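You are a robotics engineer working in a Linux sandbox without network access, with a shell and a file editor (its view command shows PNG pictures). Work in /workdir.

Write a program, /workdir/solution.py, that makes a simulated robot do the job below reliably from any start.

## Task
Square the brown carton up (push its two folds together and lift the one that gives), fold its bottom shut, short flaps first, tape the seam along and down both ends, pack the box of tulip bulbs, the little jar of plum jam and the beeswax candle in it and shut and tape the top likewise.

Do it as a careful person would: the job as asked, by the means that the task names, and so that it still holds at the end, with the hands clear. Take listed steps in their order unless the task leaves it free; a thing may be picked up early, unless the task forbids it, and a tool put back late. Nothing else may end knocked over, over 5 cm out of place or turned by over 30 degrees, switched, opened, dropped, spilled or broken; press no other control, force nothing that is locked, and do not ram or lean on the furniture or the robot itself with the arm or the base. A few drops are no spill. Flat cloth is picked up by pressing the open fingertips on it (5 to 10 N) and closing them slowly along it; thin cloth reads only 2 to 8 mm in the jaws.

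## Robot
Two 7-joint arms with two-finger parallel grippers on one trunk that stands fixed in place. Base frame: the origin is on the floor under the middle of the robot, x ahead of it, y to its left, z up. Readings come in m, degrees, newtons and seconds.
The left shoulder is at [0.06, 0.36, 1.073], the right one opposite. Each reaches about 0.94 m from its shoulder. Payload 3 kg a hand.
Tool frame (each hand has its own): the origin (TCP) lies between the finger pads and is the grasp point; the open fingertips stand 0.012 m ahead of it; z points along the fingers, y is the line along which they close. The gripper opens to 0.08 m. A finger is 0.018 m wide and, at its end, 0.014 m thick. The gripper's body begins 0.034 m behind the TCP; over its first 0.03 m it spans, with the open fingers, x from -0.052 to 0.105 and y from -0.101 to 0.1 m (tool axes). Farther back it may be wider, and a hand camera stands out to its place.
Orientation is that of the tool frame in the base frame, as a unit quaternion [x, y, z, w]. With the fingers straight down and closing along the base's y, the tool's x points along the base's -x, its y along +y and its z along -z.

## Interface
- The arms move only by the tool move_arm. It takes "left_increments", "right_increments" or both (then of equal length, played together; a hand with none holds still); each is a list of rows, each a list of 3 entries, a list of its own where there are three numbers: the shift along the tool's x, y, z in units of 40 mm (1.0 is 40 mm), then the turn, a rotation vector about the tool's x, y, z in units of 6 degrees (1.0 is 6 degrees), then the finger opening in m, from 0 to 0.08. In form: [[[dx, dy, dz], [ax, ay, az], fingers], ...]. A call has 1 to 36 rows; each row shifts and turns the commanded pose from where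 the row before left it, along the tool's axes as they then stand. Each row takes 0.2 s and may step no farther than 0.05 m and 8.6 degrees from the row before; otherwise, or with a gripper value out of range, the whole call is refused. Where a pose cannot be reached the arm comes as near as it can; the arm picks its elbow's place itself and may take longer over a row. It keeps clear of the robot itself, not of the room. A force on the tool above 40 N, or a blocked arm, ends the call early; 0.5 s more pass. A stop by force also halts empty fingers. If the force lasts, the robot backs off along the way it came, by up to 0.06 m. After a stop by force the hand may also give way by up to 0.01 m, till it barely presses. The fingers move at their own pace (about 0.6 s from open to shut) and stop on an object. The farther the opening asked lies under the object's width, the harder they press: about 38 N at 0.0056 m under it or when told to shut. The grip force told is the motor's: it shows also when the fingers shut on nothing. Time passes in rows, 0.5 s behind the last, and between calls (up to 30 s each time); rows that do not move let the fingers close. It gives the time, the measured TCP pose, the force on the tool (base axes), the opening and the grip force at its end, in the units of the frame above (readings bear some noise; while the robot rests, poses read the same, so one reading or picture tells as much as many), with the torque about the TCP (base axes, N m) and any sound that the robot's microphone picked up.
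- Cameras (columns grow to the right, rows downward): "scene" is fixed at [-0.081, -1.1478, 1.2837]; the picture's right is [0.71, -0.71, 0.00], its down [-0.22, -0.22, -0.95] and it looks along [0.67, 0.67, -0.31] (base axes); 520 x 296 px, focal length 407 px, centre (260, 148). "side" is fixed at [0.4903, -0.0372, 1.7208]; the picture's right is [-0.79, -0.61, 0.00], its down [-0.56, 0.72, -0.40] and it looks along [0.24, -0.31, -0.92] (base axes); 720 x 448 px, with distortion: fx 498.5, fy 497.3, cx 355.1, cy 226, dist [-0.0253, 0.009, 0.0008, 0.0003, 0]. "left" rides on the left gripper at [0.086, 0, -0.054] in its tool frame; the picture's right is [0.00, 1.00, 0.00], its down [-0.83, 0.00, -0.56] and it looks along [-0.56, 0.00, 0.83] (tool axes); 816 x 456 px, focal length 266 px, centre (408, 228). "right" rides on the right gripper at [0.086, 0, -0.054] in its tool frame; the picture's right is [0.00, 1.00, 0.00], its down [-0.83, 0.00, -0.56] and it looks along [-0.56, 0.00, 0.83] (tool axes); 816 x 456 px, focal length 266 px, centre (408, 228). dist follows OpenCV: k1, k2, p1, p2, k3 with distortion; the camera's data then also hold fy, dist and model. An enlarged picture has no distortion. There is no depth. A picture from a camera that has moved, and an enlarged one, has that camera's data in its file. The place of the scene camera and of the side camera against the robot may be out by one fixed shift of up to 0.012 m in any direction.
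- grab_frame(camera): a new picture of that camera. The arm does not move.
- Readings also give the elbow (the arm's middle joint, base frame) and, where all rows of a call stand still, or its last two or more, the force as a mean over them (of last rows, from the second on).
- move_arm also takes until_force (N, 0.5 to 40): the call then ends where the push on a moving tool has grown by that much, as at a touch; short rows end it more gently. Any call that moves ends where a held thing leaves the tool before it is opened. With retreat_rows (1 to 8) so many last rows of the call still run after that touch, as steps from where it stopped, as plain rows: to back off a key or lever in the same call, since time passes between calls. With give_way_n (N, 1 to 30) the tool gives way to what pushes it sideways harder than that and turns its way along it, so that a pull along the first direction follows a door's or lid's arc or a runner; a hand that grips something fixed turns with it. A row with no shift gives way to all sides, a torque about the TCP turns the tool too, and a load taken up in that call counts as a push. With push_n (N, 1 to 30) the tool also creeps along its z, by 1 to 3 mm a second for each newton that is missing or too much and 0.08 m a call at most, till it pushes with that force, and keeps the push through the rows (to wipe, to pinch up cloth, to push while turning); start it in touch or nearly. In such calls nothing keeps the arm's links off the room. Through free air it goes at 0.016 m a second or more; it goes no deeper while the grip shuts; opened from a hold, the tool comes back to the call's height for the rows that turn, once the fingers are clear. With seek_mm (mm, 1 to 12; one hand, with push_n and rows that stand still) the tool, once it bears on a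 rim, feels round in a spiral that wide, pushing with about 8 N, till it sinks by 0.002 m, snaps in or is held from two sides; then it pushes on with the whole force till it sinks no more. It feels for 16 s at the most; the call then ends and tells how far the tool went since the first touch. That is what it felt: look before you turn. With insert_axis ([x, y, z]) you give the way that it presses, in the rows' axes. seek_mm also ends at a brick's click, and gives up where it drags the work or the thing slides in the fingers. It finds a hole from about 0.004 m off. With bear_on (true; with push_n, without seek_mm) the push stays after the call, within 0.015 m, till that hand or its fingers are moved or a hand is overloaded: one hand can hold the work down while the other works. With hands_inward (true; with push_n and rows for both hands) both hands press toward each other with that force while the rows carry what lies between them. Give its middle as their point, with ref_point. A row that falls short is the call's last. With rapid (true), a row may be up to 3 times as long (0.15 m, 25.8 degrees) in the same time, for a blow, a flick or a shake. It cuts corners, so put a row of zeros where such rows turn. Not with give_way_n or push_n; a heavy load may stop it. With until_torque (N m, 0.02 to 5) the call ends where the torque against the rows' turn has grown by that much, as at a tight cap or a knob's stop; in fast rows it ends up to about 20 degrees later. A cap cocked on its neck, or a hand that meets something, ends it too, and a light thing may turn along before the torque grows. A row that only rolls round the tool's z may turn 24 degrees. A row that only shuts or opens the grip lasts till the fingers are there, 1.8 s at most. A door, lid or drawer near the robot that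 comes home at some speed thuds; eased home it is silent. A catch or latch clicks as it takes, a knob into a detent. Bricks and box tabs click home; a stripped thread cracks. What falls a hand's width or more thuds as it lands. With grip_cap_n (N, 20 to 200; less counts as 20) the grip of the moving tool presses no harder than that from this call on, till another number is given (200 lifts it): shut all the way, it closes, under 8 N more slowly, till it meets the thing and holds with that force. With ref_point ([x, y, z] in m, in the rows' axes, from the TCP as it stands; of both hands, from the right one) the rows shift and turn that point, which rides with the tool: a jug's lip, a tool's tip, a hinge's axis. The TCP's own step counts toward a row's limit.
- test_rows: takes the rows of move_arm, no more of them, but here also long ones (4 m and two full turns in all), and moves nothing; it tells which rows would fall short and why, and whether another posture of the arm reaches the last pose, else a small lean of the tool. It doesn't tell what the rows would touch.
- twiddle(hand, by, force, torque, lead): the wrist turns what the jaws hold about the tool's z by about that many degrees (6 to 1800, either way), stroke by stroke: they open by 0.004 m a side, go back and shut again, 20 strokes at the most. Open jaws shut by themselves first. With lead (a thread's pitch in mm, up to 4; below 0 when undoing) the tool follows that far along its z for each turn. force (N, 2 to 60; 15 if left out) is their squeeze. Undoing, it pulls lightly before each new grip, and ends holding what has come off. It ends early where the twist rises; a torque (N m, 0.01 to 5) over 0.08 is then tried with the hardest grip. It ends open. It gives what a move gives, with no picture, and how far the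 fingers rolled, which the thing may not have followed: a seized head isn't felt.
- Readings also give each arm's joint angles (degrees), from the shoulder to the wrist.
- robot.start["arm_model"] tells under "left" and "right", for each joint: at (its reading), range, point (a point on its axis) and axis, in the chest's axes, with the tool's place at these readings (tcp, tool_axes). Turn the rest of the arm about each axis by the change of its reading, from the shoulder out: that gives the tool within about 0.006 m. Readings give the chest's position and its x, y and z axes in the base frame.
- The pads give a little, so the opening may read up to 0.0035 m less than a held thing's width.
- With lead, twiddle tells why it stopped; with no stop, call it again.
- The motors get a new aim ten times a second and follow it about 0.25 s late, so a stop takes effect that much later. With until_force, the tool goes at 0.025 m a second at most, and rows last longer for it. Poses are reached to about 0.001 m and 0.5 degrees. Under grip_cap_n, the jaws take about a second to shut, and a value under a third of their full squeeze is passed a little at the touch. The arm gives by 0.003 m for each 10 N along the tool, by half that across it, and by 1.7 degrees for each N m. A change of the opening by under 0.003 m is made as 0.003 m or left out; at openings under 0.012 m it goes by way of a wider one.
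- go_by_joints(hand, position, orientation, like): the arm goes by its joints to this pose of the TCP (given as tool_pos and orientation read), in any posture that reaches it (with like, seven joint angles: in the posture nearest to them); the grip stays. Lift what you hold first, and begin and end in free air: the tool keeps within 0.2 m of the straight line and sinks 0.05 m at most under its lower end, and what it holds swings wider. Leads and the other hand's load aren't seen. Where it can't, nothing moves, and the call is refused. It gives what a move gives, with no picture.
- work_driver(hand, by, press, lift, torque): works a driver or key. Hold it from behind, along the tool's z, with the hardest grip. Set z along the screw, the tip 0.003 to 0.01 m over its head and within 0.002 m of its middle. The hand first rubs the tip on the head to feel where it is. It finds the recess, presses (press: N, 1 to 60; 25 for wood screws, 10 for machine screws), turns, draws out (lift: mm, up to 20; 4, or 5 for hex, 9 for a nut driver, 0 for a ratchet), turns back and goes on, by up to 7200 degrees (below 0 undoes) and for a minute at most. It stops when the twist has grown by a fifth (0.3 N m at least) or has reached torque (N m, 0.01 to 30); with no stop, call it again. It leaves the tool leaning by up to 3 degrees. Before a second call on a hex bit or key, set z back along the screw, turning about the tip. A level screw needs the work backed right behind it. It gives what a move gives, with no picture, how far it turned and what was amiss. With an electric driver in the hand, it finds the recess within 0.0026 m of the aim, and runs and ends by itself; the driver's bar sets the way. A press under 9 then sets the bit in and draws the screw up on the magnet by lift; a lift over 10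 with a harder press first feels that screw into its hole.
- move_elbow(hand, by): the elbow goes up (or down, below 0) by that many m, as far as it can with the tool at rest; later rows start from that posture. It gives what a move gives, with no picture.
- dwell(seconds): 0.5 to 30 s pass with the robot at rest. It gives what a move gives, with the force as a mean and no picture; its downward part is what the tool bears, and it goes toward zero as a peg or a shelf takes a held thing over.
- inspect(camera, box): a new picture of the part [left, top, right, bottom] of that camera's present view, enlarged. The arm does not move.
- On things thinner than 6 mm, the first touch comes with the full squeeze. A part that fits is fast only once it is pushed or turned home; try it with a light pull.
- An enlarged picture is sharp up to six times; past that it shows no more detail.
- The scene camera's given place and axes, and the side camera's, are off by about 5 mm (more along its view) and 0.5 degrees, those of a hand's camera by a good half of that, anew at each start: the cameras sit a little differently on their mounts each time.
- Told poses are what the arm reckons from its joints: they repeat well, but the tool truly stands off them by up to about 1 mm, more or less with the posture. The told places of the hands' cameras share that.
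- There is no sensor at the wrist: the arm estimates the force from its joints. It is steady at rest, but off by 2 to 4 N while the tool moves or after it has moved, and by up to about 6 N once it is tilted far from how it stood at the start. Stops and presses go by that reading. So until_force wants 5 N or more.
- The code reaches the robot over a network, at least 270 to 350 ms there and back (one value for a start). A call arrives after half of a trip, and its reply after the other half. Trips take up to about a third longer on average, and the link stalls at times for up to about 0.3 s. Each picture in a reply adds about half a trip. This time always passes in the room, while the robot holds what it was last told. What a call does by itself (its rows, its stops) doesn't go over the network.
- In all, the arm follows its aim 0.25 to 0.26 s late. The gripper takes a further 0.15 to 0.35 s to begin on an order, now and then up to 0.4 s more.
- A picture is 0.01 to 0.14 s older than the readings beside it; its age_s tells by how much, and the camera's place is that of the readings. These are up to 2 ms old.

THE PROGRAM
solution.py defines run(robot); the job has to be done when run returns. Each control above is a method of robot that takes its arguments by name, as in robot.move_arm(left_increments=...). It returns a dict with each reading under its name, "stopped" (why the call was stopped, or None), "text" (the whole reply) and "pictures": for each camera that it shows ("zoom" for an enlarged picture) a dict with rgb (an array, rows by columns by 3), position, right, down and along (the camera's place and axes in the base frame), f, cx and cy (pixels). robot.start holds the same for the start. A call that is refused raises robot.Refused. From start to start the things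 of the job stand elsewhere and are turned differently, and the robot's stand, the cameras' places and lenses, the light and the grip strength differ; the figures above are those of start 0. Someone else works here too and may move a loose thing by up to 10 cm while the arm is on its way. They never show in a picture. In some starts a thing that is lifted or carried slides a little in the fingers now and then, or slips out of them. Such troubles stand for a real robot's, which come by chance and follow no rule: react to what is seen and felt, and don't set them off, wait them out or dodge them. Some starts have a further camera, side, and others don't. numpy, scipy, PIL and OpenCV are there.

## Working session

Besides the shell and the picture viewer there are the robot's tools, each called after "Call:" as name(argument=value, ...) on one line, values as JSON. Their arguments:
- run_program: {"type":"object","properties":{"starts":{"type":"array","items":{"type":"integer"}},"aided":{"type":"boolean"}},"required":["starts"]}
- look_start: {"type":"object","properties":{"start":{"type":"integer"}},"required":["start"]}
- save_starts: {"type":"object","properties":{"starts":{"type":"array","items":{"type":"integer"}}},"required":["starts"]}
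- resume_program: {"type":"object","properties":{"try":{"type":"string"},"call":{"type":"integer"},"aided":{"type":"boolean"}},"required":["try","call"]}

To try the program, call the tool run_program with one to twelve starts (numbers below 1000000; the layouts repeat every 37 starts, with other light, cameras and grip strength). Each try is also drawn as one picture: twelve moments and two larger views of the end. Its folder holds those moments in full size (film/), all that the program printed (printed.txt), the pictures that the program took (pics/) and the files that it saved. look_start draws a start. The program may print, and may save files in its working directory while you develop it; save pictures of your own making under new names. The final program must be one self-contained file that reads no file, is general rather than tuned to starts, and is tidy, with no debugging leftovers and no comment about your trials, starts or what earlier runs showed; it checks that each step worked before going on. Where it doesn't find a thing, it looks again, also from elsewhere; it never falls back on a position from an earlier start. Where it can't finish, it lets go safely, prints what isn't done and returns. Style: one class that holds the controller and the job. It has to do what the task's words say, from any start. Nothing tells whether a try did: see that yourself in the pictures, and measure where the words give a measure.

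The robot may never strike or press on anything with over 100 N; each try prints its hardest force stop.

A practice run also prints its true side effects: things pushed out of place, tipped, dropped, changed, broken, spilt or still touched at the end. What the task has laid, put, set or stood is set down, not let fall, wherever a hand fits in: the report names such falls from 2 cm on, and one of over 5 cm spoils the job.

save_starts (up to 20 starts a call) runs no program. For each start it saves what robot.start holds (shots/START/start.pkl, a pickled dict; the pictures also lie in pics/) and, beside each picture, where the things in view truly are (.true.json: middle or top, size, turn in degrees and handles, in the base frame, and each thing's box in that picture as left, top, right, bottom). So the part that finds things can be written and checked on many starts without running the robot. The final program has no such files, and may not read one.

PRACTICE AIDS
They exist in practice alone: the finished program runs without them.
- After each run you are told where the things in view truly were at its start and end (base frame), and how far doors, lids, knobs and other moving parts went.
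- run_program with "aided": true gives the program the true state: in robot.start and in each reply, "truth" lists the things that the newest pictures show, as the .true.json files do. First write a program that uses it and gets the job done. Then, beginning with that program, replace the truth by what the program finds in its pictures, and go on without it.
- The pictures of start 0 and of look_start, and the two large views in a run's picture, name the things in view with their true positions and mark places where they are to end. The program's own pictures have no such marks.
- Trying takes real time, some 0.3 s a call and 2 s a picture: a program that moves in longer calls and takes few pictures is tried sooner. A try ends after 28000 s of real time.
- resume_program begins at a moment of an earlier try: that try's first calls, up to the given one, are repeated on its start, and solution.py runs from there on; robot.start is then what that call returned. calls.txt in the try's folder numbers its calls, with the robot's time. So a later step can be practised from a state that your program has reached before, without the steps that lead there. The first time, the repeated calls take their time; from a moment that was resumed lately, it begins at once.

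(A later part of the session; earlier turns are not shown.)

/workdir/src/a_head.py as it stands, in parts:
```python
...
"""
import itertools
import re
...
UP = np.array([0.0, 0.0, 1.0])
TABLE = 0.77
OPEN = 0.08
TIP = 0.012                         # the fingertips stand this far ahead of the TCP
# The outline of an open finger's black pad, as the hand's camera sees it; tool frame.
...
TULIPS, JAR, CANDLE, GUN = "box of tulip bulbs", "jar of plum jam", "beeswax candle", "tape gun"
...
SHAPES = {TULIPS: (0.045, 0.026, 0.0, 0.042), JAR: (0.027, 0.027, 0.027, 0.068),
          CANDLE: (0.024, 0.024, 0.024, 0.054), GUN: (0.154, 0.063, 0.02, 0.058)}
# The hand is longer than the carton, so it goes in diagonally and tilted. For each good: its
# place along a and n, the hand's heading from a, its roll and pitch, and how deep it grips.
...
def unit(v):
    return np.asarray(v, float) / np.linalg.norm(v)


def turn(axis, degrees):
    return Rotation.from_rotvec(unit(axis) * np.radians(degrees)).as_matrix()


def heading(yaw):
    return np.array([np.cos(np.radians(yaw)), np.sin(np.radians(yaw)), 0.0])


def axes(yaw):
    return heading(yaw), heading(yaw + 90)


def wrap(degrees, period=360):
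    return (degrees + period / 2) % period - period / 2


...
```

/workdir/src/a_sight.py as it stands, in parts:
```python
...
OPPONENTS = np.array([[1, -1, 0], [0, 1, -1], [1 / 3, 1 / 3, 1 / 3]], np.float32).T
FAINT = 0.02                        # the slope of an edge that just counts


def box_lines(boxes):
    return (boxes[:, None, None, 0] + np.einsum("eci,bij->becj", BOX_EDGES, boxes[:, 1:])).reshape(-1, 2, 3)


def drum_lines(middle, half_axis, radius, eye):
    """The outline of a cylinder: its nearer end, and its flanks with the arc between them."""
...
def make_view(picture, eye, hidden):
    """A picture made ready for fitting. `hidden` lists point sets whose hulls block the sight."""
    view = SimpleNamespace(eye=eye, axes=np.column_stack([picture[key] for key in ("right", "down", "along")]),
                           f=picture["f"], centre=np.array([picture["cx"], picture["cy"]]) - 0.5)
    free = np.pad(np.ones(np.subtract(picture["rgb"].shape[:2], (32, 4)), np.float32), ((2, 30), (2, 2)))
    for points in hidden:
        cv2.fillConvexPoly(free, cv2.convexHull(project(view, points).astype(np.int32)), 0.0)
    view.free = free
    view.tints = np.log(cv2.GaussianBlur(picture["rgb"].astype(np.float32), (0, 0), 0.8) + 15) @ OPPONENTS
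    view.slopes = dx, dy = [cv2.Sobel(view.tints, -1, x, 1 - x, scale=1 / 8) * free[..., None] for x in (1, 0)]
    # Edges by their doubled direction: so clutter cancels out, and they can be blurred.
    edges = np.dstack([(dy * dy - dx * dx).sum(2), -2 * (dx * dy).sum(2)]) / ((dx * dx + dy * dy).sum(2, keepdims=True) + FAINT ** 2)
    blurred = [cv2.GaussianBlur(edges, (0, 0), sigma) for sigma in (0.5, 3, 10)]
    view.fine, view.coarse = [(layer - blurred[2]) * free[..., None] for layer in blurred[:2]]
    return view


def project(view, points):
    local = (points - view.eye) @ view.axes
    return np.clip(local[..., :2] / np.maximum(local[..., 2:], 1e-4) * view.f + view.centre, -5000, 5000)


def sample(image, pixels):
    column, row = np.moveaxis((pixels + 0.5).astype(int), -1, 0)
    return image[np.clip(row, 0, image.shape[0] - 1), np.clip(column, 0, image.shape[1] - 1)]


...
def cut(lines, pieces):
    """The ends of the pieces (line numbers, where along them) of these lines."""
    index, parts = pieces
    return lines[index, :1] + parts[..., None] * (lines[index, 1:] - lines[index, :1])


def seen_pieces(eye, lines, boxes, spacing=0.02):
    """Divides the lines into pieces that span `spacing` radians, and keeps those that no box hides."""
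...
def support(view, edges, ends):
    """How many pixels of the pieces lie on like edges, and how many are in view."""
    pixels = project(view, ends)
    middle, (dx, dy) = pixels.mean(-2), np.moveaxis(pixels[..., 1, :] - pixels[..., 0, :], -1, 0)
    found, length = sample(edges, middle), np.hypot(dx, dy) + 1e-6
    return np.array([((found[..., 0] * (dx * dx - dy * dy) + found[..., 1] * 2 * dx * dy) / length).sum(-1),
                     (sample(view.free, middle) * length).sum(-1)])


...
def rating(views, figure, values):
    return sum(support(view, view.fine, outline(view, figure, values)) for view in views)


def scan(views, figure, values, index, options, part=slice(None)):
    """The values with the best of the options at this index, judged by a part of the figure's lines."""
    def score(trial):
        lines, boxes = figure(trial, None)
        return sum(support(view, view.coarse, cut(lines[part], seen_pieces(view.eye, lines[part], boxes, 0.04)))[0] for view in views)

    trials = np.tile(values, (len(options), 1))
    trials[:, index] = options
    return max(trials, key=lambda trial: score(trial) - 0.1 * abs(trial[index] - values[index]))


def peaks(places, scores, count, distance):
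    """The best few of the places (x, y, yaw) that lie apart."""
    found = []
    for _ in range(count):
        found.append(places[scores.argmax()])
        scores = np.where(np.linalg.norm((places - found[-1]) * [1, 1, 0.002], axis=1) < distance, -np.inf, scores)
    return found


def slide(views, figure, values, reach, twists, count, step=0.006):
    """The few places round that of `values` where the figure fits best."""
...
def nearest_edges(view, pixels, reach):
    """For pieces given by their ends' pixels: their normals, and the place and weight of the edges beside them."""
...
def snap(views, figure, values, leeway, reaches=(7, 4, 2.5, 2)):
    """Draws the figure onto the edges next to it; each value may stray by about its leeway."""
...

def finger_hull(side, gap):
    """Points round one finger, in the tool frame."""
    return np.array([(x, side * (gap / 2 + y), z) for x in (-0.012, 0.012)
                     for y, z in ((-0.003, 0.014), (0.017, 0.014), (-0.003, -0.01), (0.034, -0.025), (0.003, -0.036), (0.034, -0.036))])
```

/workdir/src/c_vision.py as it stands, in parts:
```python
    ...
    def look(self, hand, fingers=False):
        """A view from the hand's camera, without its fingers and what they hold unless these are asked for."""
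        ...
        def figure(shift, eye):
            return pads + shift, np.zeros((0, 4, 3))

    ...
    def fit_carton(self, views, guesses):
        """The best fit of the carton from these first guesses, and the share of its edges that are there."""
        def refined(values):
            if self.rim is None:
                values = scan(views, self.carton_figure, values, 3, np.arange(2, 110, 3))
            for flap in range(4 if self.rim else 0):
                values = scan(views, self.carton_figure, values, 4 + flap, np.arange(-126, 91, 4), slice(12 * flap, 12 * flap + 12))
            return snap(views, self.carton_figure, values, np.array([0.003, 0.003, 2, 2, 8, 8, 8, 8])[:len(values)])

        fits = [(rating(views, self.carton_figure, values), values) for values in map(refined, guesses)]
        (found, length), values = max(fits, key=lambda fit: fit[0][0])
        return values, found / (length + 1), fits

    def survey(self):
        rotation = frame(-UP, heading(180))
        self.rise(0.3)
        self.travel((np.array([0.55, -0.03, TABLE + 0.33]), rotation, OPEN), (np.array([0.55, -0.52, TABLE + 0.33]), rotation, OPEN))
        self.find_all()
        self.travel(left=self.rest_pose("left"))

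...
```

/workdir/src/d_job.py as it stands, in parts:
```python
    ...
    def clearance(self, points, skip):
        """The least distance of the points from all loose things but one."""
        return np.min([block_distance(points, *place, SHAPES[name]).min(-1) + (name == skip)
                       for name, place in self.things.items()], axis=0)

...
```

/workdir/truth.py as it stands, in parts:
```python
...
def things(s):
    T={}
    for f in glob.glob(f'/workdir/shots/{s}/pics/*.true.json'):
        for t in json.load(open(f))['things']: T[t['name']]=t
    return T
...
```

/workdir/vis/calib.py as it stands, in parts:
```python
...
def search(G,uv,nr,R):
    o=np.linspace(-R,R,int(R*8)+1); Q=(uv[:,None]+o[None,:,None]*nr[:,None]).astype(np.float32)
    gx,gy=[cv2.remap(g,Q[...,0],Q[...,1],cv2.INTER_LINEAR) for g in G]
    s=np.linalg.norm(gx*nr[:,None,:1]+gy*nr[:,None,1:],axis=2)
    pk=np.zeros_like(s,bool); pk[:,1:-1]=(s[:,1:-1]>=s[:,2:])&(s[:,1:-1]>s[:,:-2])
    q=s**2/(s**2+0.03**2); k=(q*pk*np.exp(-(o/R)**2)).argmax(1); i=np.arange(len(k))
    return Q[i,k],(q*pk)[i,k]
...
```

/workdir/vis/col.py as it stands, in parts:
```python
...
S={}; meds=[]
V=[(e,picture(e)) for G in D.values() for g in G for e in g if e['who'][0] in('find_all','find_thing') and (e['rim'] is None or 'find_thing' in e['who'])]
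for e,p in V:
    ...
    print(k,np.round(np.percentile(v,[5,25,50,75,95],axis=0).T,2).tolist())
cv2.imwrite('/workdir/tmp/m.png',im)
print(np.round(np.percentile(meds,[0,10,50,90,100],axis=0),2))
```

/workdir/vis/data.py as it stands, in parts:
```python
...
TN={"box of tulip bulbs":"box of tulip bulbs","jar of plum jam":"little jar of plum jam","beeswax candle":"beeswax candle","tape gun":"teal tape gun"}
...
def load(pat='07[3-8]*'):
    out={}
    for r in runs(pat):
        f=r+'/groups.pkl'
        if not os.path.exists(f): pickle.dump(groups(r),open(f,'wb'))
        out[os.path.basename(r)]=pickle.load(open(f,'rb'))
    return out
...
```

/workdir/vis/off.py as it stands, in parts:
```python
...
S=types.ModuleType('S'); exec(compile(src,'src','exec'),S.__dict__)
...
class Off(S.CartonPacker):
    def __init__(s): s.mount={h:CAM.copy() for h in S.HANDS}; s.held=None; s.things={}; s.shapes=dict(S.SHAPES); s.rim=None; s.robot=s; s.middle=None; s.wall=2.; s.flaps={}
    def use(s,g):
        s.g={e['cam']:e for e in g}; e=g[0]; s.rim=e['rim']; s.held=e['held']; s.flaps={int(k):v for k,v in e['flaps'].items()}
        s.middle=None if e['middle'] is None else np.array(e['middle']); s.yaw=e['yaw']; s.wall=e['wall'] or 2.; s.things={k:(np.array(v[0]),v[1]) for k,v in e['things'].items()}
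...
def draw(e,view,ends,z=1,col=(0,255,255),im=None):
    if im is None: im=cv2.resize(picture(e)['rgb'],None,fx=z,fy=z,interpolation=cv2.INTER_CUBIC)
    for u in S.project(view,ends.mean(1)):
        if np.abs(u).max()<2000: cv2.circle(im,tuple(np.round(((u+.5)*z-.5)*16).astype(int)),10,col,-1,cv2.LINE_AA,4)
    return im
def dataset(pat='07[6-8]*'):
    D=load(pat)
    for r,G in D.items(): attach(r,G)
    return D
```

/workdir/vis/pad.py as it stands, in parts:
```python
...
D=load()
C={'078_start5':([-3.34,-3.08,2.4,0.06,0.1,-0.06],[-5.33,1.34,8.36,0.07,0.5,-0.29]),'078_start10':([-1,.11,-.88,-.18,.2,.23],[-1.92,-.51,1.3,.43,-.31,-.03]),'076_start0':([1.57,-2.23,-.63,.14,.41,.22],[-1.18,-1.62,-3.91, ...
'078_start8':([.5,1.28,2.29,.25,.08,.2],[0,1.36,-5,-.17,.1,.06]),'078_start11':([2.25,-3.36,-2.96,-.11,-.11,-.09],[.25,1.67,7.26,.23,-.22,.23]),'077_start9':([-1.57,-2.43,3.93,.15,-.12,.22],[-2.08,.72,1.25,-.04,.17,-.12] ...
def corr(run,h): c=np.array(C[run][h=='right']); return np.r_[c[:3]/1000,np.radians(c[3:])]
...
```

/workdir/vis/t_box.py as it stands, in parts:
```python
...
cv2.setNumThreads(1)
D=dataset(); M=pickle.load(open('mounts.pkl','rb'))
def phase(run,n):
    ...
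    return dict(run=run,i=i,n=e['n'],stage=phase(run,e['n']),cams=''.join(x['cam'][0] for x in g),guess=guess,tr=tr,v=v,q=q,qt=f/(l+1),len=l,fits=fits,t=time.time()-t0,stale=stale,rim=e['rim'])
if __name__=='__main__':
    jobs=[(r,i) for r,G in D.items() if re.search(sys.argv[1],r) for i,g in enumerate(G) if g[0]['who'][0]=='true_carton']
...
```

```bash
cd /workdir && python3 - <<'E'
s=open('src/a_sight.py').read()
i=s.index('def scan('); j=s.index('def peaks(')
s=s[:i]+'''def scan(views, figure, values, index, options, part=slice(None)):
    """The values with the best of the options at this index, judged by the part of the figure's lines that moves."""
    lines, boxes = figure(values, None)
    others, judges = np.delete(lines, part, axis=0), [copy.copy(view) for view in views]
    for view in judges:                 # edges that the rest of the figure explains are left out
        taken = project(view, cut(others, seen_pieces(view.eye, others, boxes))).astype(np.int32)
        view.free = cv2.polylines(view.free.copy(), taken, False, 0.0, 5)

    def score(trial):
        lines, boxes = figure(trial, None)
        found, length = sum(support(view, view.coarse, cut(lines[part], seen_pieces(view.eye, lines[part], boxes, 0.04))) for view in judges)
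        return found - CHANCE * length - DOUBT * min(30, abs(trial[index] - values[index]))

    trials = np.tile(values, (len(options), 1))
    trials[:, index] = options
    return max([values, *trials], key=score)


'''+s[j:]
s=s.replace('''    found, length = sample(edges, middle), np.hypot(dx, dy) + 1e-6
    return np.array([((found[..., 0] * (dx * dx - dy * dy) + found[..., 1] * 2 * dx * dy) / length).sum(-1),
                     (sample(view.free, middle) * length).sum(-1)])''','''    found, length = sample(edges, middle), np.hypot(dx, dy) + 1e-6
    along = (found[..., 0] * (dx * dx - dy * dy) + found[..., 1] * 2 * dx * dy) / length
    return (np.array([along, length]) * sample(view.free, middle)).sum(-1)''')
s=s.replace('''[(layer - blurred[2]) * free[..., None] for layer in blurred[:2]]''','''blurred[0] - blurred[2], 1.6 * (blurred[1] - blurred[2])''')
s=s.replace("that just counts\n","that just counts\nCHANCE, DOUBT = 0.15, 1.0\n")
open('src/a_sight.py','w').write(s)
s=open('src/a_head.py').read()
s=s.replace("import itertools","import copy\nimport itertools")
open('src/a_head.py','w').write(s)
s=open('src/c_vision.py').read()
s=s.replace("key=lambda fit: fit[0][0])","key=lambda fit: fit[0][0] - CHANCE * fit[0][1])")
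open('src/c_vision.py','w').write(s)
E
cd vis; export OMP_NUM_THREADS=1 OPENBLAS_NUM_THREADS=1; time python3 t_box.py '078_start(5|8|10)|076_start2$'
```

```text
076_start2 175 s7 lr err [ -1.1   0.7   0.1   0.3   1.  -17.9  -0.4 -17.2] q 0.45 qt 0.35 len 4753 prior [-7  1 -5  2  0  0  0  0] 
076_start2 183 s8 lr err [-0.7 -0.5  8.7  1.6  0.  -0.3  0.   0.8] q 0.28 qt 0.24 len 4459 prior [0 0 0 2 0 0 0 0] stale
076_start2 268 s12 lr err [-0.7  0.2 -0.   0.4 13.7 -1.  -0.  -0.3] q 0.56 qt 0.51 len 4995 prior [ 0  0  0 -2  0  0  0  0] 
078_start10 188 s7 lr err [ -0.4   2.4   0.1   0.4  -1.8 -18.7   1.  -18.5] q 0.42 qt 0.33 len 4737 prior [-1  2 -1  2  0  0  0  0] 
078_start10 196 s8 lr err [ 0.3  8.3 -8.2  2.2 -0.  -0.6  0.  -0.6] q 0.27 qt 0.21 len 4442 prior [0 0 0 2 0 0 0 0] 
078_start10 220 s9 lr err [-0.7  0.1  0.  -1.   0.7 17.7 -0.  -0.6] q 0.41 qt 0.38 len 7203 prior [ 1  0  0 -2  0  1  0  2] 
078_start10 241 s10 lr err [-1.   1.3 -0.1 -0.2 -5.6  0.4  6.7 -0.2] q 0.57 qt 0.39 len 5474 prior [ 0  0  0 -2  0  0  0  0] 
078_start10 292 s12 lr err [-0.8  1.6 -0.5 -0.8 40.8  0.6  0.2  0.3] q 0.44 qt 0.36 len 5017 prior [ 0  0  0 -2  0  0  0  0] 
078_start10 396 s15 lr err [ -0.5   2.2  -0.3   0.1  -0.9 -17.9 -14.6 -16. ] q 0.43 qt 0.37 len 3994 prior [-1  1  0 -2  0  0  0  0] 
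078_start5 38 s2 r err [ 4.6 -0.6 -0.5  0.9] q 0.28 qt 0.13 len 3465 prior [-1  0  0  0] 
078_start5 44 s2 r err [ 3.6  0.3 -0.5  0.8] q 0.30 qt 0.27 len 2748 prior [-3 10  0  0] 
078_start5 105 s5 r err [ 1.4 -1.2  0.1 -0.1  0.5 -0.7  6.  -3. ] q 0.35 qt 0.27 len 5461 prior [0 0 0 1 0 0 0 0] 
078_start5 196 s7 lr err [ -0.    0.1   0.1   0.3  -3.3 -16.9  -0.  -18.3] q 0.44 qt 0.37 len 4633 prior [ 0  2 -1  2  0  0  0  0] 
078_start5 204 s8 lr err [ 0.8  0.8 -2.3  1.2  0.  -3.2  0.  -3.5] q 0.28 qt 0.31 len 4501 prior [0 0 0 2 0 0 0 0] stale
078_start5 228 s9 lr err [ 0.7 -0.2 -0.4 -0.4  0.9  8.2 -1.   1.6] q 0.42 qt 0.45 len 7366 prior [ 0 -1  0 -3  0  1  0  3] 
078_start5 403 s15 lr err [ -0.2  -0.2  -0.4   0.5  15.2 -18.7 -37.2 -17.8] q 0.40 qt 0.40 len 4044 prior [-1  0  0 -3  0  0  0  0] 
078_start8 194 s7 lr err [ -0.2   0.3   0.4   0.3   0.3 -17.4   0.2 -17.4] q 0.45 qt 0.38 len 4534 prior [-4  3 -4  3  0  0  0  0] 
078_start8 202 s8 lr err [-0.1 -0.3  1.6  1.   0.   0.4  0.   0.7] q 0.34 qt 0.35 len 4378 prior [0 0 0 3 0 0 0 0] stale
078_start8 247 s10 lr err [-0.2  0.1 -0.2  0.  -6.1  0.5  3.5  4.8] q 0.53 qt 0.51 len 5510 prior [ 0  0  0 -3  0  0  0  0] 
078_start8 440 s15 lr err [ -0.   -0.8  -0.1   0.2  -9.7 -15.4  -7.9 -17.8] q 0.43 qt 0.39 len 3970 prior [-8 -1 -3 -2  0  0  0  0] 
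138 time 1.7980164548625117
real	2m5.357s
user	4m0.616s
sys	0m6.290s
```

```bash
cd /workdir/vis && cat > g_thing.py <<'E'
from off import *
from scipy.optimize import least_squares
D=dataset(); M=pickle.load(open('mounts.pkl','rb')); UP=S.UP
def fig(name,g,foot,yaw,eye):
    a,n=S.axes(yaw); at=lambda x,y,z0,z1:(foot+a*x+n*y+UP*(z0+z1)/2,UP*(z1-z0)/2)
    def box(x0,x1,y,w,z0,z1): m,h=at((x0+x1)/2,y,z0,z1); return [m,a*(x1-x0)/2,n*w,h]
    if name==S.TULIPS: B=np.array([box(-g[0],g[0],0,g[1],0,g[2])]); return S.box_lines(B),B
    far=np.zeros((0,4,3))
    if name==S.CANDLE: return S.drum_lines(*at(0,0,0,g[1]),g[0],eye),far
    if name==S.JAR: return np.vstack([S.drum_lines(*at(0,0,g[2],g[1]),g[0],eye),S.drum_lines(*at(0,0,0,g[4]),g[3],eye)[28:]]),far
    B=np.array([box(*g[:6])])
    return np.vstack([S.box_lines(B),S.drum_lines(*at(g[6],g[7],g[8],g[9]),g[10],eye),S.drum_lines(*at(g[6],g[7],g[8],g[9]),g[11],eye)[:28],S.drum_lines(*at(g[12],g[13],g[14],g[15]),g[16],eye)]),B
G={S.TULIPS:[.045,.026,.042],S.CANDLE:[.024,.054],S.JAR:[.026,.068,.057,.027,.05],S.GUN:[-.153,-.022,-.017,.012,.014,.044,.035,.010,.004,.054,.053,.037,.143,-.05,.003,.055,.012]}
def which(e):
    p=e['pose'][0]; return min(e['things'],key=lambda k:np.linalg.norm(e['things'][k][0][:2]-p[:2]))
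if __name__=='__main__':
  ims=[]
  for name,g in G.items():
    V=[]
    for run in('078_start5','078_start10','078_start11','077_start9','076_start0'):
        for gr in D[run]:
            e=gr[0]
            if e['who'][0]=='find_thing' and TN[name] in e['truth'] and e['truth'][TN[name]]['tilt']==0 and np.linalg.norm(e['truth'][TN[name]]['centre'][:2]-e['pose'][0][:2])<0.16:
                o=Off(); o.use(gr); o.mount={h:M[run,h] for h in S.HANDS}; t=e['truth'][TN[name]]; V.append((e,o.look('right'),np.r_[t['centre'][:2],0.77],t['yaw']))
    g=np.array(g); g0=g.copy(); V=V[::max(1,len(V)//16)]
    for R in(8,6,4,3,2):
        marks=[]
        for e,v,f,y in V:
            L,B=fig(name,g,f,y,v.eye); pc=S.seen_pieces(v.eye,L,B); marks.append((v,f,y,pc,*S.nearest_edges(v,S.project(v,S.cut(L,pc)),R)))
        res=lambda g:np.concatenate([(g-g0)/.003]+[w*((S.project(v,S.cut(fig(name,g,f,y,v.eye)[0],pc).mean(1))-t)*nr).sum(1) for v,f,y,pc,nr,t,w in marks])
        g=least_squares(res,g,loss='cauchy',f_scale=R/3,x_scale=.001,max_nfev=4).x
    print(name,len(V),g*1000)
    own=[x for x in V if which(x[0])==name]
    for e,v,f,y in (own[:2]+[x for x in V if which(x[0])!=name][:1] if name in(S.GUN,S.JAR) else own[1:2]+V[-1:]):
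        L,B=fig(name,g,f,y,v.eye); ends=S.cut(L,S.seen_pieces(v.eye,L,B)); z=2; im=draw(e,v,ends,z); c=np.clip(S.project(v,f+UP*.03),[150,150],[660,300]).astype(int)*z; r=300 if name==S.GUN else 150
        ims.append(cv2.resize(im[c[1]-r:c[1]+r,c[0]-r:c[0]+r],(400,400),interpolation=cv2.INTER_AREA if r>200 else cv2.INTER_CUBIC))
  ims+=[ims[0]*0]*(10-len(ims)); cv2.imwrite('/workdir/tmp/m.png',np.vstack([np.hstack(ims[:5]),np.hstack(ims[5:10])])[...,::-1])
E
python3 g_thing.py
```

```text
box of tulip bulbs 18 [43.8 25.3 41.6]
beeswax candle 18 [23.7 51.7]
jar of plum jam 23 [25.1 66.2 55.1 26.5 50. ]
tape gun 17 [-153.   -22.6  -17.5   10.7   16.8   42.5   36.2    9.9    5.4   53.9   53.6   36.8  139.5  -49.     4.6   55.4   12. ]
```

View /workdir/tmp/m.png

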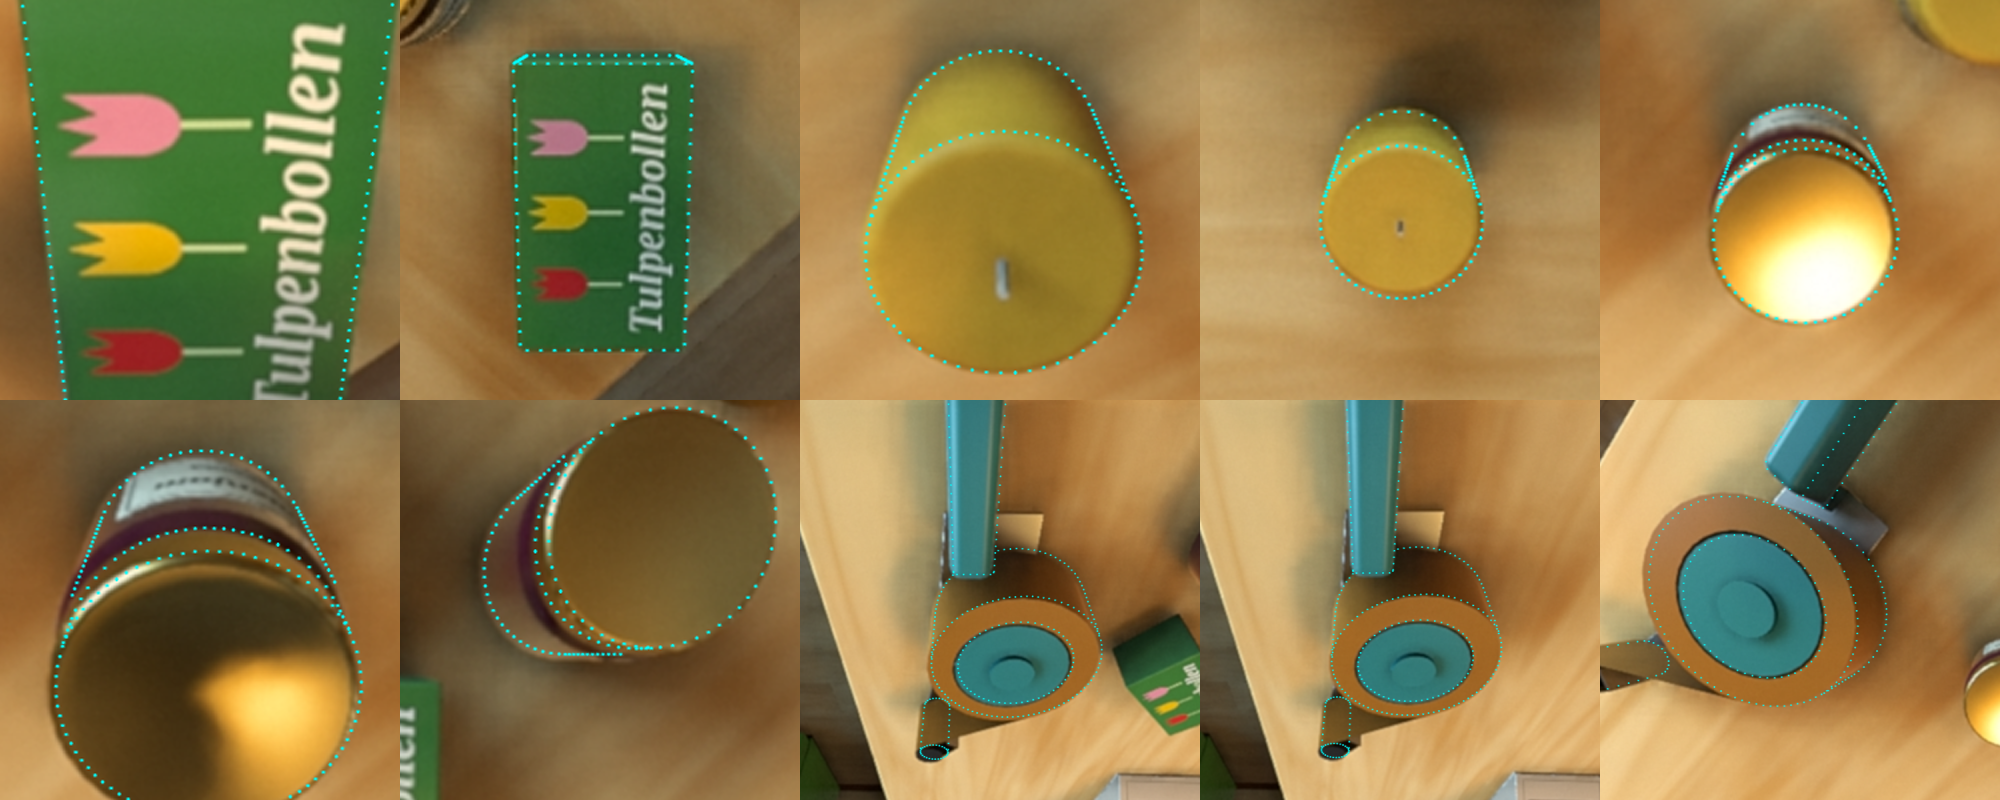

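```bash
cd /workdir && for d in runs/07[6-8]*; do echo "$(basename $d): $(grep -h 'left the tool' $d/log.txt | grep HELD -c) $(grep 'left the tool' $d/log.txt | sed -E 's/^(#[0-9]+) t[0-9]+ ([a-z_>]+).*\|R p\(([^)]*)\).*/\1 \2 (\3)/' | cut -c1-60 | tr '\n' ';')  $(grep -h 'Trying' $d/printed.txt | cut -c1-70 | tr '\n' ';')"; done
```

```text
076_start0: 1 #59 square_up>bend_square (680 -184 914);#355 travel>swing (710 -741 1020);FAILED stopped in row 27 (right hand): the held thing left t;  
076_start2: 0 #61 square_up>bend_square (675 -141 895);  
076_start26: 0 #72 square_up>bend_square (675 -143 891);  
076_start3: 1 #61 square_up>bend_square (677 -164 910);#317 tape>rise (711 -684 999);FAILED stopped in row 4 (right hand): the held thing left th;  
076_start4: 0   
076_start5: 0 #61 square_up>bend_square (675 -146 896);  
077_start4: 0 #65 square_up>bend_square (676 -168 911);  Trying to pack the box of tulip bulbs: a pose was out of reach;Trying to pack the box of tulip bulbs: a pose was out of reach;
077_start5: 0 #65 square_up>bend_square (674 -143 895);  Trying to tape the bottom: a pose was out of reach;Trying to tape the top: a pose was out of reach;Trying to tape the top: it found no way there; nothing moved;Trying to tape the top: it found no way there; nothing moved;Trying to tape the top: it found no way there; nothing moved;
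077_start6: 0 #65 square_up>bend_square (678 -142 891);  Trying to tape the top: a pose was out of reach;Trying to tape the top: a pose was out of reach;Trying to tape the top: a pose was out of reach;Trying to tape the top: a pose was out of reach;
077_start8: 1 #27 make_room>pick (729 -49 884);  Trying to clear the work area: stopped in row 5 (right hand): the held;Trying to square the carton up: the flat carton would not slide to its;Trying to square the carton up: the flat carton would not slide to its;Trying to square the carton up: the flat carton would not slide to its;Trying to square the carton up: the flat carton would not slide to its;
077_start9: 0 #63 square_up>bend_square (679 -179 914);  Trying to tape the top: a pose was out of reach;Trying to tape the top: a pose was out of reach;Trying to tape the top: a pose was out of reach;Trying to tape the top: a pose was out of reach;
078_start10: 0 #64 square_up>bend_square (675 -144 892);  
078_start11: 0 #64 square_up>bend_square (677 -143 894);  
078_start5: 0 #70 square_up>bend_square (676 -144 894);  
078_start8: 1 #62 square_up>bend_square (677 -259 913);#64 square_up>bend_square (676 -178 915);#363 lay_tape>rise (704 -692 1008);  Trying to fold the long top flaps: stopped in row 34 (right hand): the;Trying to tape the top: stopped in row 4 (right hand): the held thing ;
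```

```bash
cd /workdir && python3 - <<'E'
s=open('src/a_head.py').read()
s=s.replace('''# The hand is longer than the carton''','''TIPPED_SHAPES = {TULIPS: (0.045, 0.021, 0.0, 0.052), JAR: (0.034, 0.027, 0.0, 0.054), CANDLE: (0.027, 0.024, 0.0, 0.048)}
# Their parts as seen: x, y, lowest and highest z, then the radius, or the half length and the half width.
PARTS = {TULIPS: [(0, 0, 0, 0.0416, 0.044, 0.0253)], JAR: [(0, 0, 0, 0.066, 0.0257)], CANDLE: [(0, 0, 0, 0.052, 0.0237)],
         GUN: [(-0.088, -0.0175, 0.017, 0.0425, 0.065, 0.0107), (0.036, 0.01, 0.053, 0.054, 0.0368),
               (0.036, 0.01, 0.005, 0.054, 0.0536), (0.1395, -0.049, 0.005, 0.055, 0.012)]}
# Colours against the table's, as logarithms of red over green, green over blue and brightness, each with its spread.
TINTS = {TULIPS: [((-0.75, 0.12, -0.6), (0.25, 0.2, 0.8))], GUN: [((-0.9, -0.4, -0.6), (0.3, 0.17, 0.8))],
         CANDLE: [((0.02, 0.54, -0.3), (0.15, 0.17, 0.6))],
         JAR: [((0.18, -0.25, -1.0), (0.2, 0.2, 0.4)), ((0.05, 0.4, -0.5), (0.1, 0.17, 0.35))]}
CARD_TINT = [((0.0, -0.11, -0.3), (0.07, 0.09, 0.12))]
# The hand is longer than the carton''')
s=s.replace("TABLE = 0.77\n","TABLE = 0.77\nTABLE_TOP = np.array([(x, y, TABLE) for x in np.arange(0.53, 0.96, 0.01) for y in np.arange(-0.84, 0.2, 0.01)])\n")
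open('src/a_head.py','w').write(s)
s=open('src/a_sight.py').read()
s=s.replace('''    view.slopes = dx, dy''','''    pixels = project(view, TABLE_TOP[::7])
    wood = sample(view.tints, pixels[sample(free, pixels) > 0])
    if len(wood):
        view.tints -= np.median(wood[wood[:, 2] >= np.percentile(wood[:, 2], 65)], axis=0)
    view.slopes = dx, dy''')
s=s.replace('''def finger_hull''','''def thing_parts(name, tipped, values, floor):
    """Each part of a loose thing as a box, with whether it is round."""
    rotation, height = turn(UP, values[2]), SHAPES[name][3]
    if tipped:
        rotation, height = rotation @ turn(heading(0 if name == TULIPS else 90), 90), TIPPED_SHAPES[name][3]
    middle = np.r_[values[:2], TABLE + floor + height / 2]
    return [(np.vstack([middle + rotation @ (x, y, (low + high - SHAPES[name][3]) / 2), (rotation * (size[0], size[-1], (high - low) / 2)).T]),
             len(size) == 1) for x, y, low, high, *size in PARTS[name]]


def thing_figure(name, tipped, floor, hiding):
    def figure(values, eye):
        parts = thing_parts(name, tipped, values, floor)
        lines = [drum_lines(box[0], box[3], np.linalg.norm(box[1]), eye) if is_round else box_lines(box[None]) for box, is_round in parts]
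        return np.vstack(lines), np.array([box for box, is_round in parts if not is_round] + list(hiding)).reshape(-1, 4, 3)

    return figure


def tint_share(views, tints, points):
    """For each set of points, the share of them that has one of these tints."""
    found = seen = 0
    for view in views:
        pixels = project(view, points)
        colours, free = sample(view.tints, pixels), sample(view.free, pixels)
        likeness = np.max([np.exp(-(((colours - np.float32(mean)) / np.float32(spread)) ** 2).sum(-1) / 2) for mean, spread in tints], axis=0)
        found, seen = found + (likeness * free).sum(-1), seen + free.sum(-1)
    return found / (seen + 0.1 * points.shape[-2])


def patches(views, tints, boxes, feet, yaws, count):
    """The few places where boxes, given at the origin, show these tints and their surroundings do not."""
    cube = np.array(list(itertools.product((-0.6, 0, 0.6), (-0.55, 0.55), (-0.5, 0.5))))
    inside = np.vstack([box[0] + cube @ box[1:] for box in boxes])
    ring = np.array([boxes[0][0] + unit(way) * (np.abs(boxes[0][1:] @ unit(way)).sum() + 0.012) for way in map(heading, range(0, 360, 45))])
    ring[:, 2] = TABLE
    places = np.array([np.c_[feet[:, :2], np.full(len(feet), yaw)] for yaw in yaws]).reshape(-1, 3)
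    inner, outer = [np.concatenate([tint_share(views, tints, points @ turn(UP, yaw).T + feet[:, None] * (1, 1, 0)) for yaw in yaws])
                    for points in (inside, ring)]
    return peaks(places, inner - 0.7 * outer, count, 0.04)


def finger_hull''')
open('src/a_sight.py','w').write(s)
s=open('src/c_vision.py').read()
s=s.replace('''    def survey(self):''','''    def shape(self, name):
        return (TIPPED_SHAPES if name in self.tipped else SHAPES)[name]

    def fit_thing(self, name, views, feet, floor=0.0, hiding=()):
        """The best fit of a loose thing near these feet: its merit, its place and whether it lies on its side."""
        fits = []
        for tipped in (False, True)[:1 + (name != GUN)]:
            figure = thing_figure(name, tipped, floor, hiding)
            turns = tipped or name in (GUN, TULIPS)
            yaws = np.arange(0, 360 if name == GUN else 180, 12) if turns else [0]
            for values in patches(views, TINTS[name], [box for box, _ in thing_parts(name, tipped, np.zeros(3), floor)[:2]], feet, yaws, 2):
                values = slide(views, figure, values, 0.024, np.arange(-15, 16, 3) if turns else [0], 1, 0.003)[0]
                values = snap(views, figure, values, np.array([0.003, 0.003, 3]))
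                found, length = rating(views, figure, values)
                cube = np.array(list(itertools.product((-0.6, 0, 0.6), repeat=3)))
                inside = np.vstack([box[0] + cube @ box[1:] for box, _ in thing_parts(name, tipped, values, floor)[:2]])
                fits.append((found / (length + 60), tint_share(views, TINTS[name], inside), values, tipped))
        return fits

    def survey(self):''')
open('src/c_vision.py','w').write(s)
E
cd vis && sed -i 's/s.shapes=dict(S.SHAPES)/s.tipped=set()/' off.py && cat > t_thing.py <<'E'
from off import *
import multiprocessing as mp
cv2.setNumThreads(1)
D=dataset(); M=pickle.load(open('mounts.pkl','rb'))
def which(e):
    p=e['pose'][0]; return min(e['things'],key=lambda k:np.linalg.norm(e['things'][k][0][:2]-p[:2]))
def one(a):
    run,i=a; g=D[run][i]; o=Off(); o.use(g); o.mount={h:M[run,h] for h in S.HANDS}; e=g[0]; views=[o.look(x['cam']) for x in g]; out=[]
    for name in (S.SHAPES if e['who'][0]=='find_all' and not e['rim'] else [which(e)] if e['who'][0]=='find_thing' else []):
        t0=time.time(); feet=S.TABLE_TOP
        if e['who'][0]=='find_thing':
            feet=feet[np.linalg.norm(feet-o.things[name][0],axis=1)<0.12]; feet=feet[o.clearance(feet[:,None],name)>0.012]
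        fits=o.fit_thing(name,views,feet); t=e['T'][TN[name]]
        out.append(dict(run=run,n=e['n'],who=e['who'][0],name=name,fits=fits,tr=t,t=time.time()-t0,h=e['pose'][0][2]-0.77))
    return out
if __name__=='__main__':
    jobs=[(r,i) for r,G in D.items() if re.search(sys.argv[1],r) for i,g in enumerate(G) if g[0]['who'][0] in('find_all','find_thing')]
    R=sum(mp.Pool(2).map(one,jobs,4),[]); pickle.dump(R,open('thing.pkl','wb'))
E
cat > r_thing.py <<'E'
from off import *
R=pickle.load(open('thing.pkl','rb')); St={}
for r in R:
    t=r['tr']; per=360 if 'gun' in r['name'] else 180
    err=lambda f:np.r_[(f[2][:2]-t['centre'][:2])*1000,wrap(f[2][2]-t['yaw'],per)*('gun' in r['name'] or 'tulip' in r['name'])]
    ok=lambda f:np.abs(err(f)[:2]).max()<3 and abs(err(f)[2])<3 and f[3]==(t['tilt']>45)
    merit=lambda f:f[0]+0.5*f[1]
    b=max(r['fits'],key=merit); far=[f for f in r['fits'] if np.abs(err(f)[:2]).max()>15 or f[3]!=(t['tilt']>45)]; w=max(far,key=merit) if far else (0,0,0,0)
    if ok(b): St.setdefault((r['name'],r['who']),[]).append(np.r_[np.abs(err(b)),b[0]*100,b[1]*100,w[0]*100,w[1]*100,(merit(b)-merit(w))*100,r['t']])
    else: print(r['run'],r['n'],r['who'],r['name'][:6],'h%.2f'%r['h'],[(err(f).round().astype(int).tolist(),'%.2f %.2f'%f[:2],int(f[3])) for f in r['fits']])
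for k,v in sorted(St.items()): print(k,len(v),'\n  min',np.min(v,0),'\n  med',np.median(v,0),'\n  max',np.max(v,0))
E
export OMP_NUM_THREADS=1 OPENBLAS_NUM_THREADS=1; time python3 t_thing.py . && python3 r_thing.py
```

```text
076_start2 7 find_thing box of h0.15 [([-21, -20, -88], '0.24 0.42', 0), ([-21, -21, -86], '0.23 0.42', 0), ([3, -7, 0], '0.43 0.72', 1), ([-21, -24, -90], '0.26 0.41', 1)]
076_start26 3 find_all tape g h0.33 [([4, -1, 0], '0.37 0.52', 0), ([8, -8, 13], '0.27 0.38', 0)]
076_start26 7 find_thing box of h0.15 [([19, -17, -90], '0.25 0.28', 0), ([13, -20, -44], '0.11 0.32', 0), ([-3, -7, 0], '0.37 0.61', 1), ([-16, -19, 38], '0.05 0.32', 1)]
076_start3 3 find_all jar of h0.33 [([4, -2, 0], '0.55 0.47', 0), ([27, 472, 0], '0.19 0.41', 0), ([11, 4, 0], '0.23 0.48', 1), ([-7, 6, 0], '0.20 0.38', 1)]
076_start3 3 find_all tape g h0.33 [([3, 0, 0], '0.50 0.52', 0), ([7, -7, 13], '0.37 0.37', 0)]
076_start5 3 find_all beeswa h0.33 [([3, 1, 0], '0.59 0.51', 0), ([5, 5, 0], '0.47 0.52', 0), ([-1, 2, 0], '0.23 0.42', 1), ([6, 7, 0], '0.24 0.50', 1)]
076_start5 124 find_thing tape g h0.19 [([3, -2, 1], '0.48 0.81', 0), ([3, -1, -1], '0.54 0.79', 0)]
077_start4 130 find_thing tape g h0.08 [([41, 48, -121], '0.23 0.34', 0), ([57, 41, -146], '0.30 0.68', 0)]
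077_start4 366 find_thing tape g h0.08 [([58, 41, -147], '0.31 0.74', 0), ([57, 42, -147], '0.30 0.73', 0)]
077_start5 3 find_all beeswa h0.33 [([4, 2, 0], '0.56 0.52', 0), ([6, 5, 0], '0.43 0.52', 0), ([9, 6, 0], '0.16 0.57', 1), ([-4, 1, 0], '0.23 0.37', 1)]
077_start5 130 find_thing tape g h0.08 [([61, 42, -139], '0.28 0.61', 0), ([9, -2, -1], '0.40 0.74', 0)]
077_start5 233 find_thing box of h0.08 [([-28, -5, -90], '0.24 0.16', 0), ([0, 25, -90], '0.22 0.19', 0), ([3, -3, 1], '0.38 0.45', 1), ([-2, 1, 0], '0.17 0.33', 1)]
077_start5 332 find_thing tape g h0.08 [([57, 44, -137], '0.31 0.73', 0), ([50, -25, 90], '0.34 0.53', 0)]
077_start6 2 find_all beeswa h0.33 [([3, 3, 0], '0.53 0.49', 0), ([20, -54, 0], '0.10 0.05', 0), ([7, 8, 0], '0.22 0.49', 1), ([3, -1, 0], '0.29 0.49', 1)]
077_start6 2 find_all tape g h0.33 [([0, 4, 0], '0.53 0.64', 0), ([-3, 25, -33], '0.36 0.40', 0)]
077_start6 258 find_thing jar of h0.10 [([17, 49, 0], '0.13 0.27', 0), ([47, -16, 0], '0.10 0.11', 0), ([-2, 7, 0], '0.16 0.34', 1), ([2, 25, 0], '0.18 0.34', 1)]
077_start8 39 find_all jar of h0.33 [([3, -3, 0], '0.49 0.44', 0), ([70, 764, 0], '0.11 0.44', 0), ([14, -16, 0], '0.13 0.50', 1), ([10, 6, 0], '0.20 0.48', 1)]
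077_start8 162 find_all jar of h0.33 [([5, -4, 0], '0.49 0.48', 0), ([225, 715, 0], '0.09 0.27', 0), ([9, 7, 0], '0.23 0.46', 1), ([-15, 8, 0], '0.19 0.31', 1)]
077_start8 217 find_all beeswa h0.33 [([4, -3, 0], '0.49 0.46', 0), ([93, -35, 0], '0.23 0.13', 0), ([-6, 2, 0], '0.13 0.39', 1), ([9, 4, 0], '0.15 0.46', 1)]
077_start9 3 find_all jar of h0.33 [([73, 502, 0], '0.21 0.38', 0), ([4, -1, 0], '0.50 0.51', 0), ([18, -12, 0], '0.11 0.45', 1), ([12, 13, 0], '0.12 0.44', 1)]
077_start9 7 find_thing box of h0.15 [([18, -18, 90], '0.22 0.29', 0), ([18, -18, 90], '0.22 0.29', 0), ([-20, -24, 90], '0.20 0.48', 1), ([3, -7, 0], '0.28 0.52', 1)]
077_start9 130 find_thing tape g h0.08 [([49, 48, -145], '0.26 0.72', 0), ([49, 48, -146], '0.27 0.72', 0)]
077_start9 237 find_thing box of h0.16 [([-20, -18, 90], '0.17 0.39', 0), ([-20, 19, 90], '0.27 0.38', 0), ([-4, 0, 0], '0.37 0.53', 1), ([19, 23, 89], '0.25 0.35', 1)]
077_start9 239 find_thing box of h0.08 [([-19, -20, -90], '0.22 0.43', 0), ([18, 19, 90], '0.27 0.23', 0), ([-12, 1, -1], '0.21 0.68', 1), ([11, 1, -26], '0.03 0.64', 1)]
077_start9 337 find_thing tape g h0.08 [([40, 52, -128], '0.25 0.49', 0), ([107, -53, -109], '0.12 0.56', 0)]
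078_start10 335 find_thing tape g h0.08 [([53, 44, -128], '0.29 0.52', 0), ([63, 37, -146], '0.32 0.72', 0)]
078_start11 129 find_thing tape g h0.08 [([48, 43, -126], '0.26 0.41', 0), ([-3, 1, 0], '0.35 0.79', 0)]
078_start11 262 find_thing jar of h0.10 [([13, 46, 0], '0.06 0.08', 0), ([-75, 51, 0], '0.03 0.24', 0), ([-15, 2, 0], '0.12 0.24', 1), ([-14, 25, 0], '0.11 0.24', 1)]
078_start5 3 find_all beeswa h0.33 [([4, 2, 0], '0.56 0.52', 0), ([7, 8, 0], '0.35 0.52', 0), ([1, 2, 0], '0.19 0.46', 1), ([9, 7, 0], '0.18 0.56', 1)]
078_start5 135 find_thing tape g h0.08 [([53, 46, -125], '0.26 0.54', 0), ([9, -2, -1], '0.40 0.75', 0)]
078_start5 240 find_thing box of h0.16 [([-27, -3, -87], '0.27 0.27', 0), ([-27, -3, -87], '0.27 0.27', 0), ([3, -4, -1], '0.42 0.45', 1), ([-30, -5, -87], '0.25 0.35', 1)]
078_start5 338 find_thing tape g h0.08 [([51, 46, -128], '0.28 0.62', 0), ([64, 38, -152], '0.31 0.70', 0)]
078_start8 131 find_thing tape g h0.08 [([59, 38, -147], '0.32 0.70', 0), ([115, -78, -92], '0.23 0.43', 0)]
078_start8 262 find_thing jar of h0.10 [([-3, 24, 0], '0.10 0.32', 0), ([28, 17, 0], '0.07 0.35', 0), ([10, 21, 0], '0.17 0.45', 1), ([1, 5, 0], '0.13 0.37', 1)]
078_start8 356 find_thing tape g h0.08 [([50, 43, -129], '0.26 0.50', 0), ([98, -71, -122], '0.16 0.50', 0)]
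078_start8 377 find_thing tape g h0.08 [([40, 56, -146], '0.27 0.73', 0), ([131, -33, -91], '0.16 0.43', 0)]
('beeswax candle', 'find_all') 14 
  min [ 0.1  0.1  0.  47.9 45.  13.8 41.1 26.5  0.4] 
  med [ 1.3  0.9  0.  61.8 49.6 27.8 49.3 34.3  0.5] 
  max [ 2.6  2.1  0.  64.3 57.2 34.1 54.8 43.2  0.6]
('beeswax candle', 'find_thing') 51 
  min [ 0.   0.   0.  48.  49.8 10.5 51.1 23.6  0.2] 
  med [ 0.3  0.4  0.  51.9 71.2 20.7 70.7 31.4  0.2] 
  max [ 1.5  1.9  0.  55.9 79.7 28.2 80.6 38.2  0.3]
('box of tulip bulbs', 'find_all') 19 
  min [ 0.   0.   0.  47.4 25.8 17.4 21.7 19.3  0.7] 
  med [ 0.9  0.8  0.5 56.8 35.9 29.2 33.6 27.1  0.8] 
  max [ 2.4  2.6  2.3 64.6 38.3 42.1 38.6 47.9  0.9]
('box of tulip bulbs', 'find_thing') 42 
  min [ 0.   0.   0.  32.5 29.  19.8 35.4  0.4  0.2] 
  med [ 0.4  0.5  0.2 59.3 48.1 33.6 61.  17.9  0.3] 
  max [ 1.9  1.8  1.  65.6 84.2 44.8 84.1 41.2  0.5]
('jar of plum jam', 'find_all') 15 
  min [ 0.2  0.4  0.  37.4 43.7 12.6 36.9 19.2  0.5] 
  med [ 1.1  1.2  0.  54.8 46.4 21.2 46.4 33.2  0.6] 
  max [ 2.9  2.8  0.  61.  49.5 26.1 55.9 47.1  0.7]
('jar of plum jam', 'find_thing') 17 
  min [ 0.   0.1  0.  20.9 21.1 11.5 21.9  3.8  0.2] 
  med [ 0.8  1.1  0.  46.9 36.1 16.7 28.3 29.3  0.2] 
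  max [ 2.7  2.7  0.  53.  47.1 22.6 58.5 45.6  0.4]
('tape gun', 'find_all') 16 
  min [ 0.1  0.1  0.  36.2 50.9  0.   0.  24.1  1.2] 
  med [ 1.3  1.1  0.3 43.4 55.4  0.   0.  65.3  1.3] 
  max [ 2.7  1.9  1.  53.2 65.5 38.2 41.  77.8  1.6]
('tape gun', 'find_thing') 31 
  min [ 0.1  0.   0.  34.1 64.   0.   0.   1.7  0.4] 
  med [ 0.9  0.8  0.4 54.  80.6 11.5  0.  76.7  0.5] 
  max [ 2.8  2.8  1.6 57.7 83.4 33.5 72.2 97.5  0.7]
real	1m5.628s
user	2m2.851s
sys	0m1.946s
```

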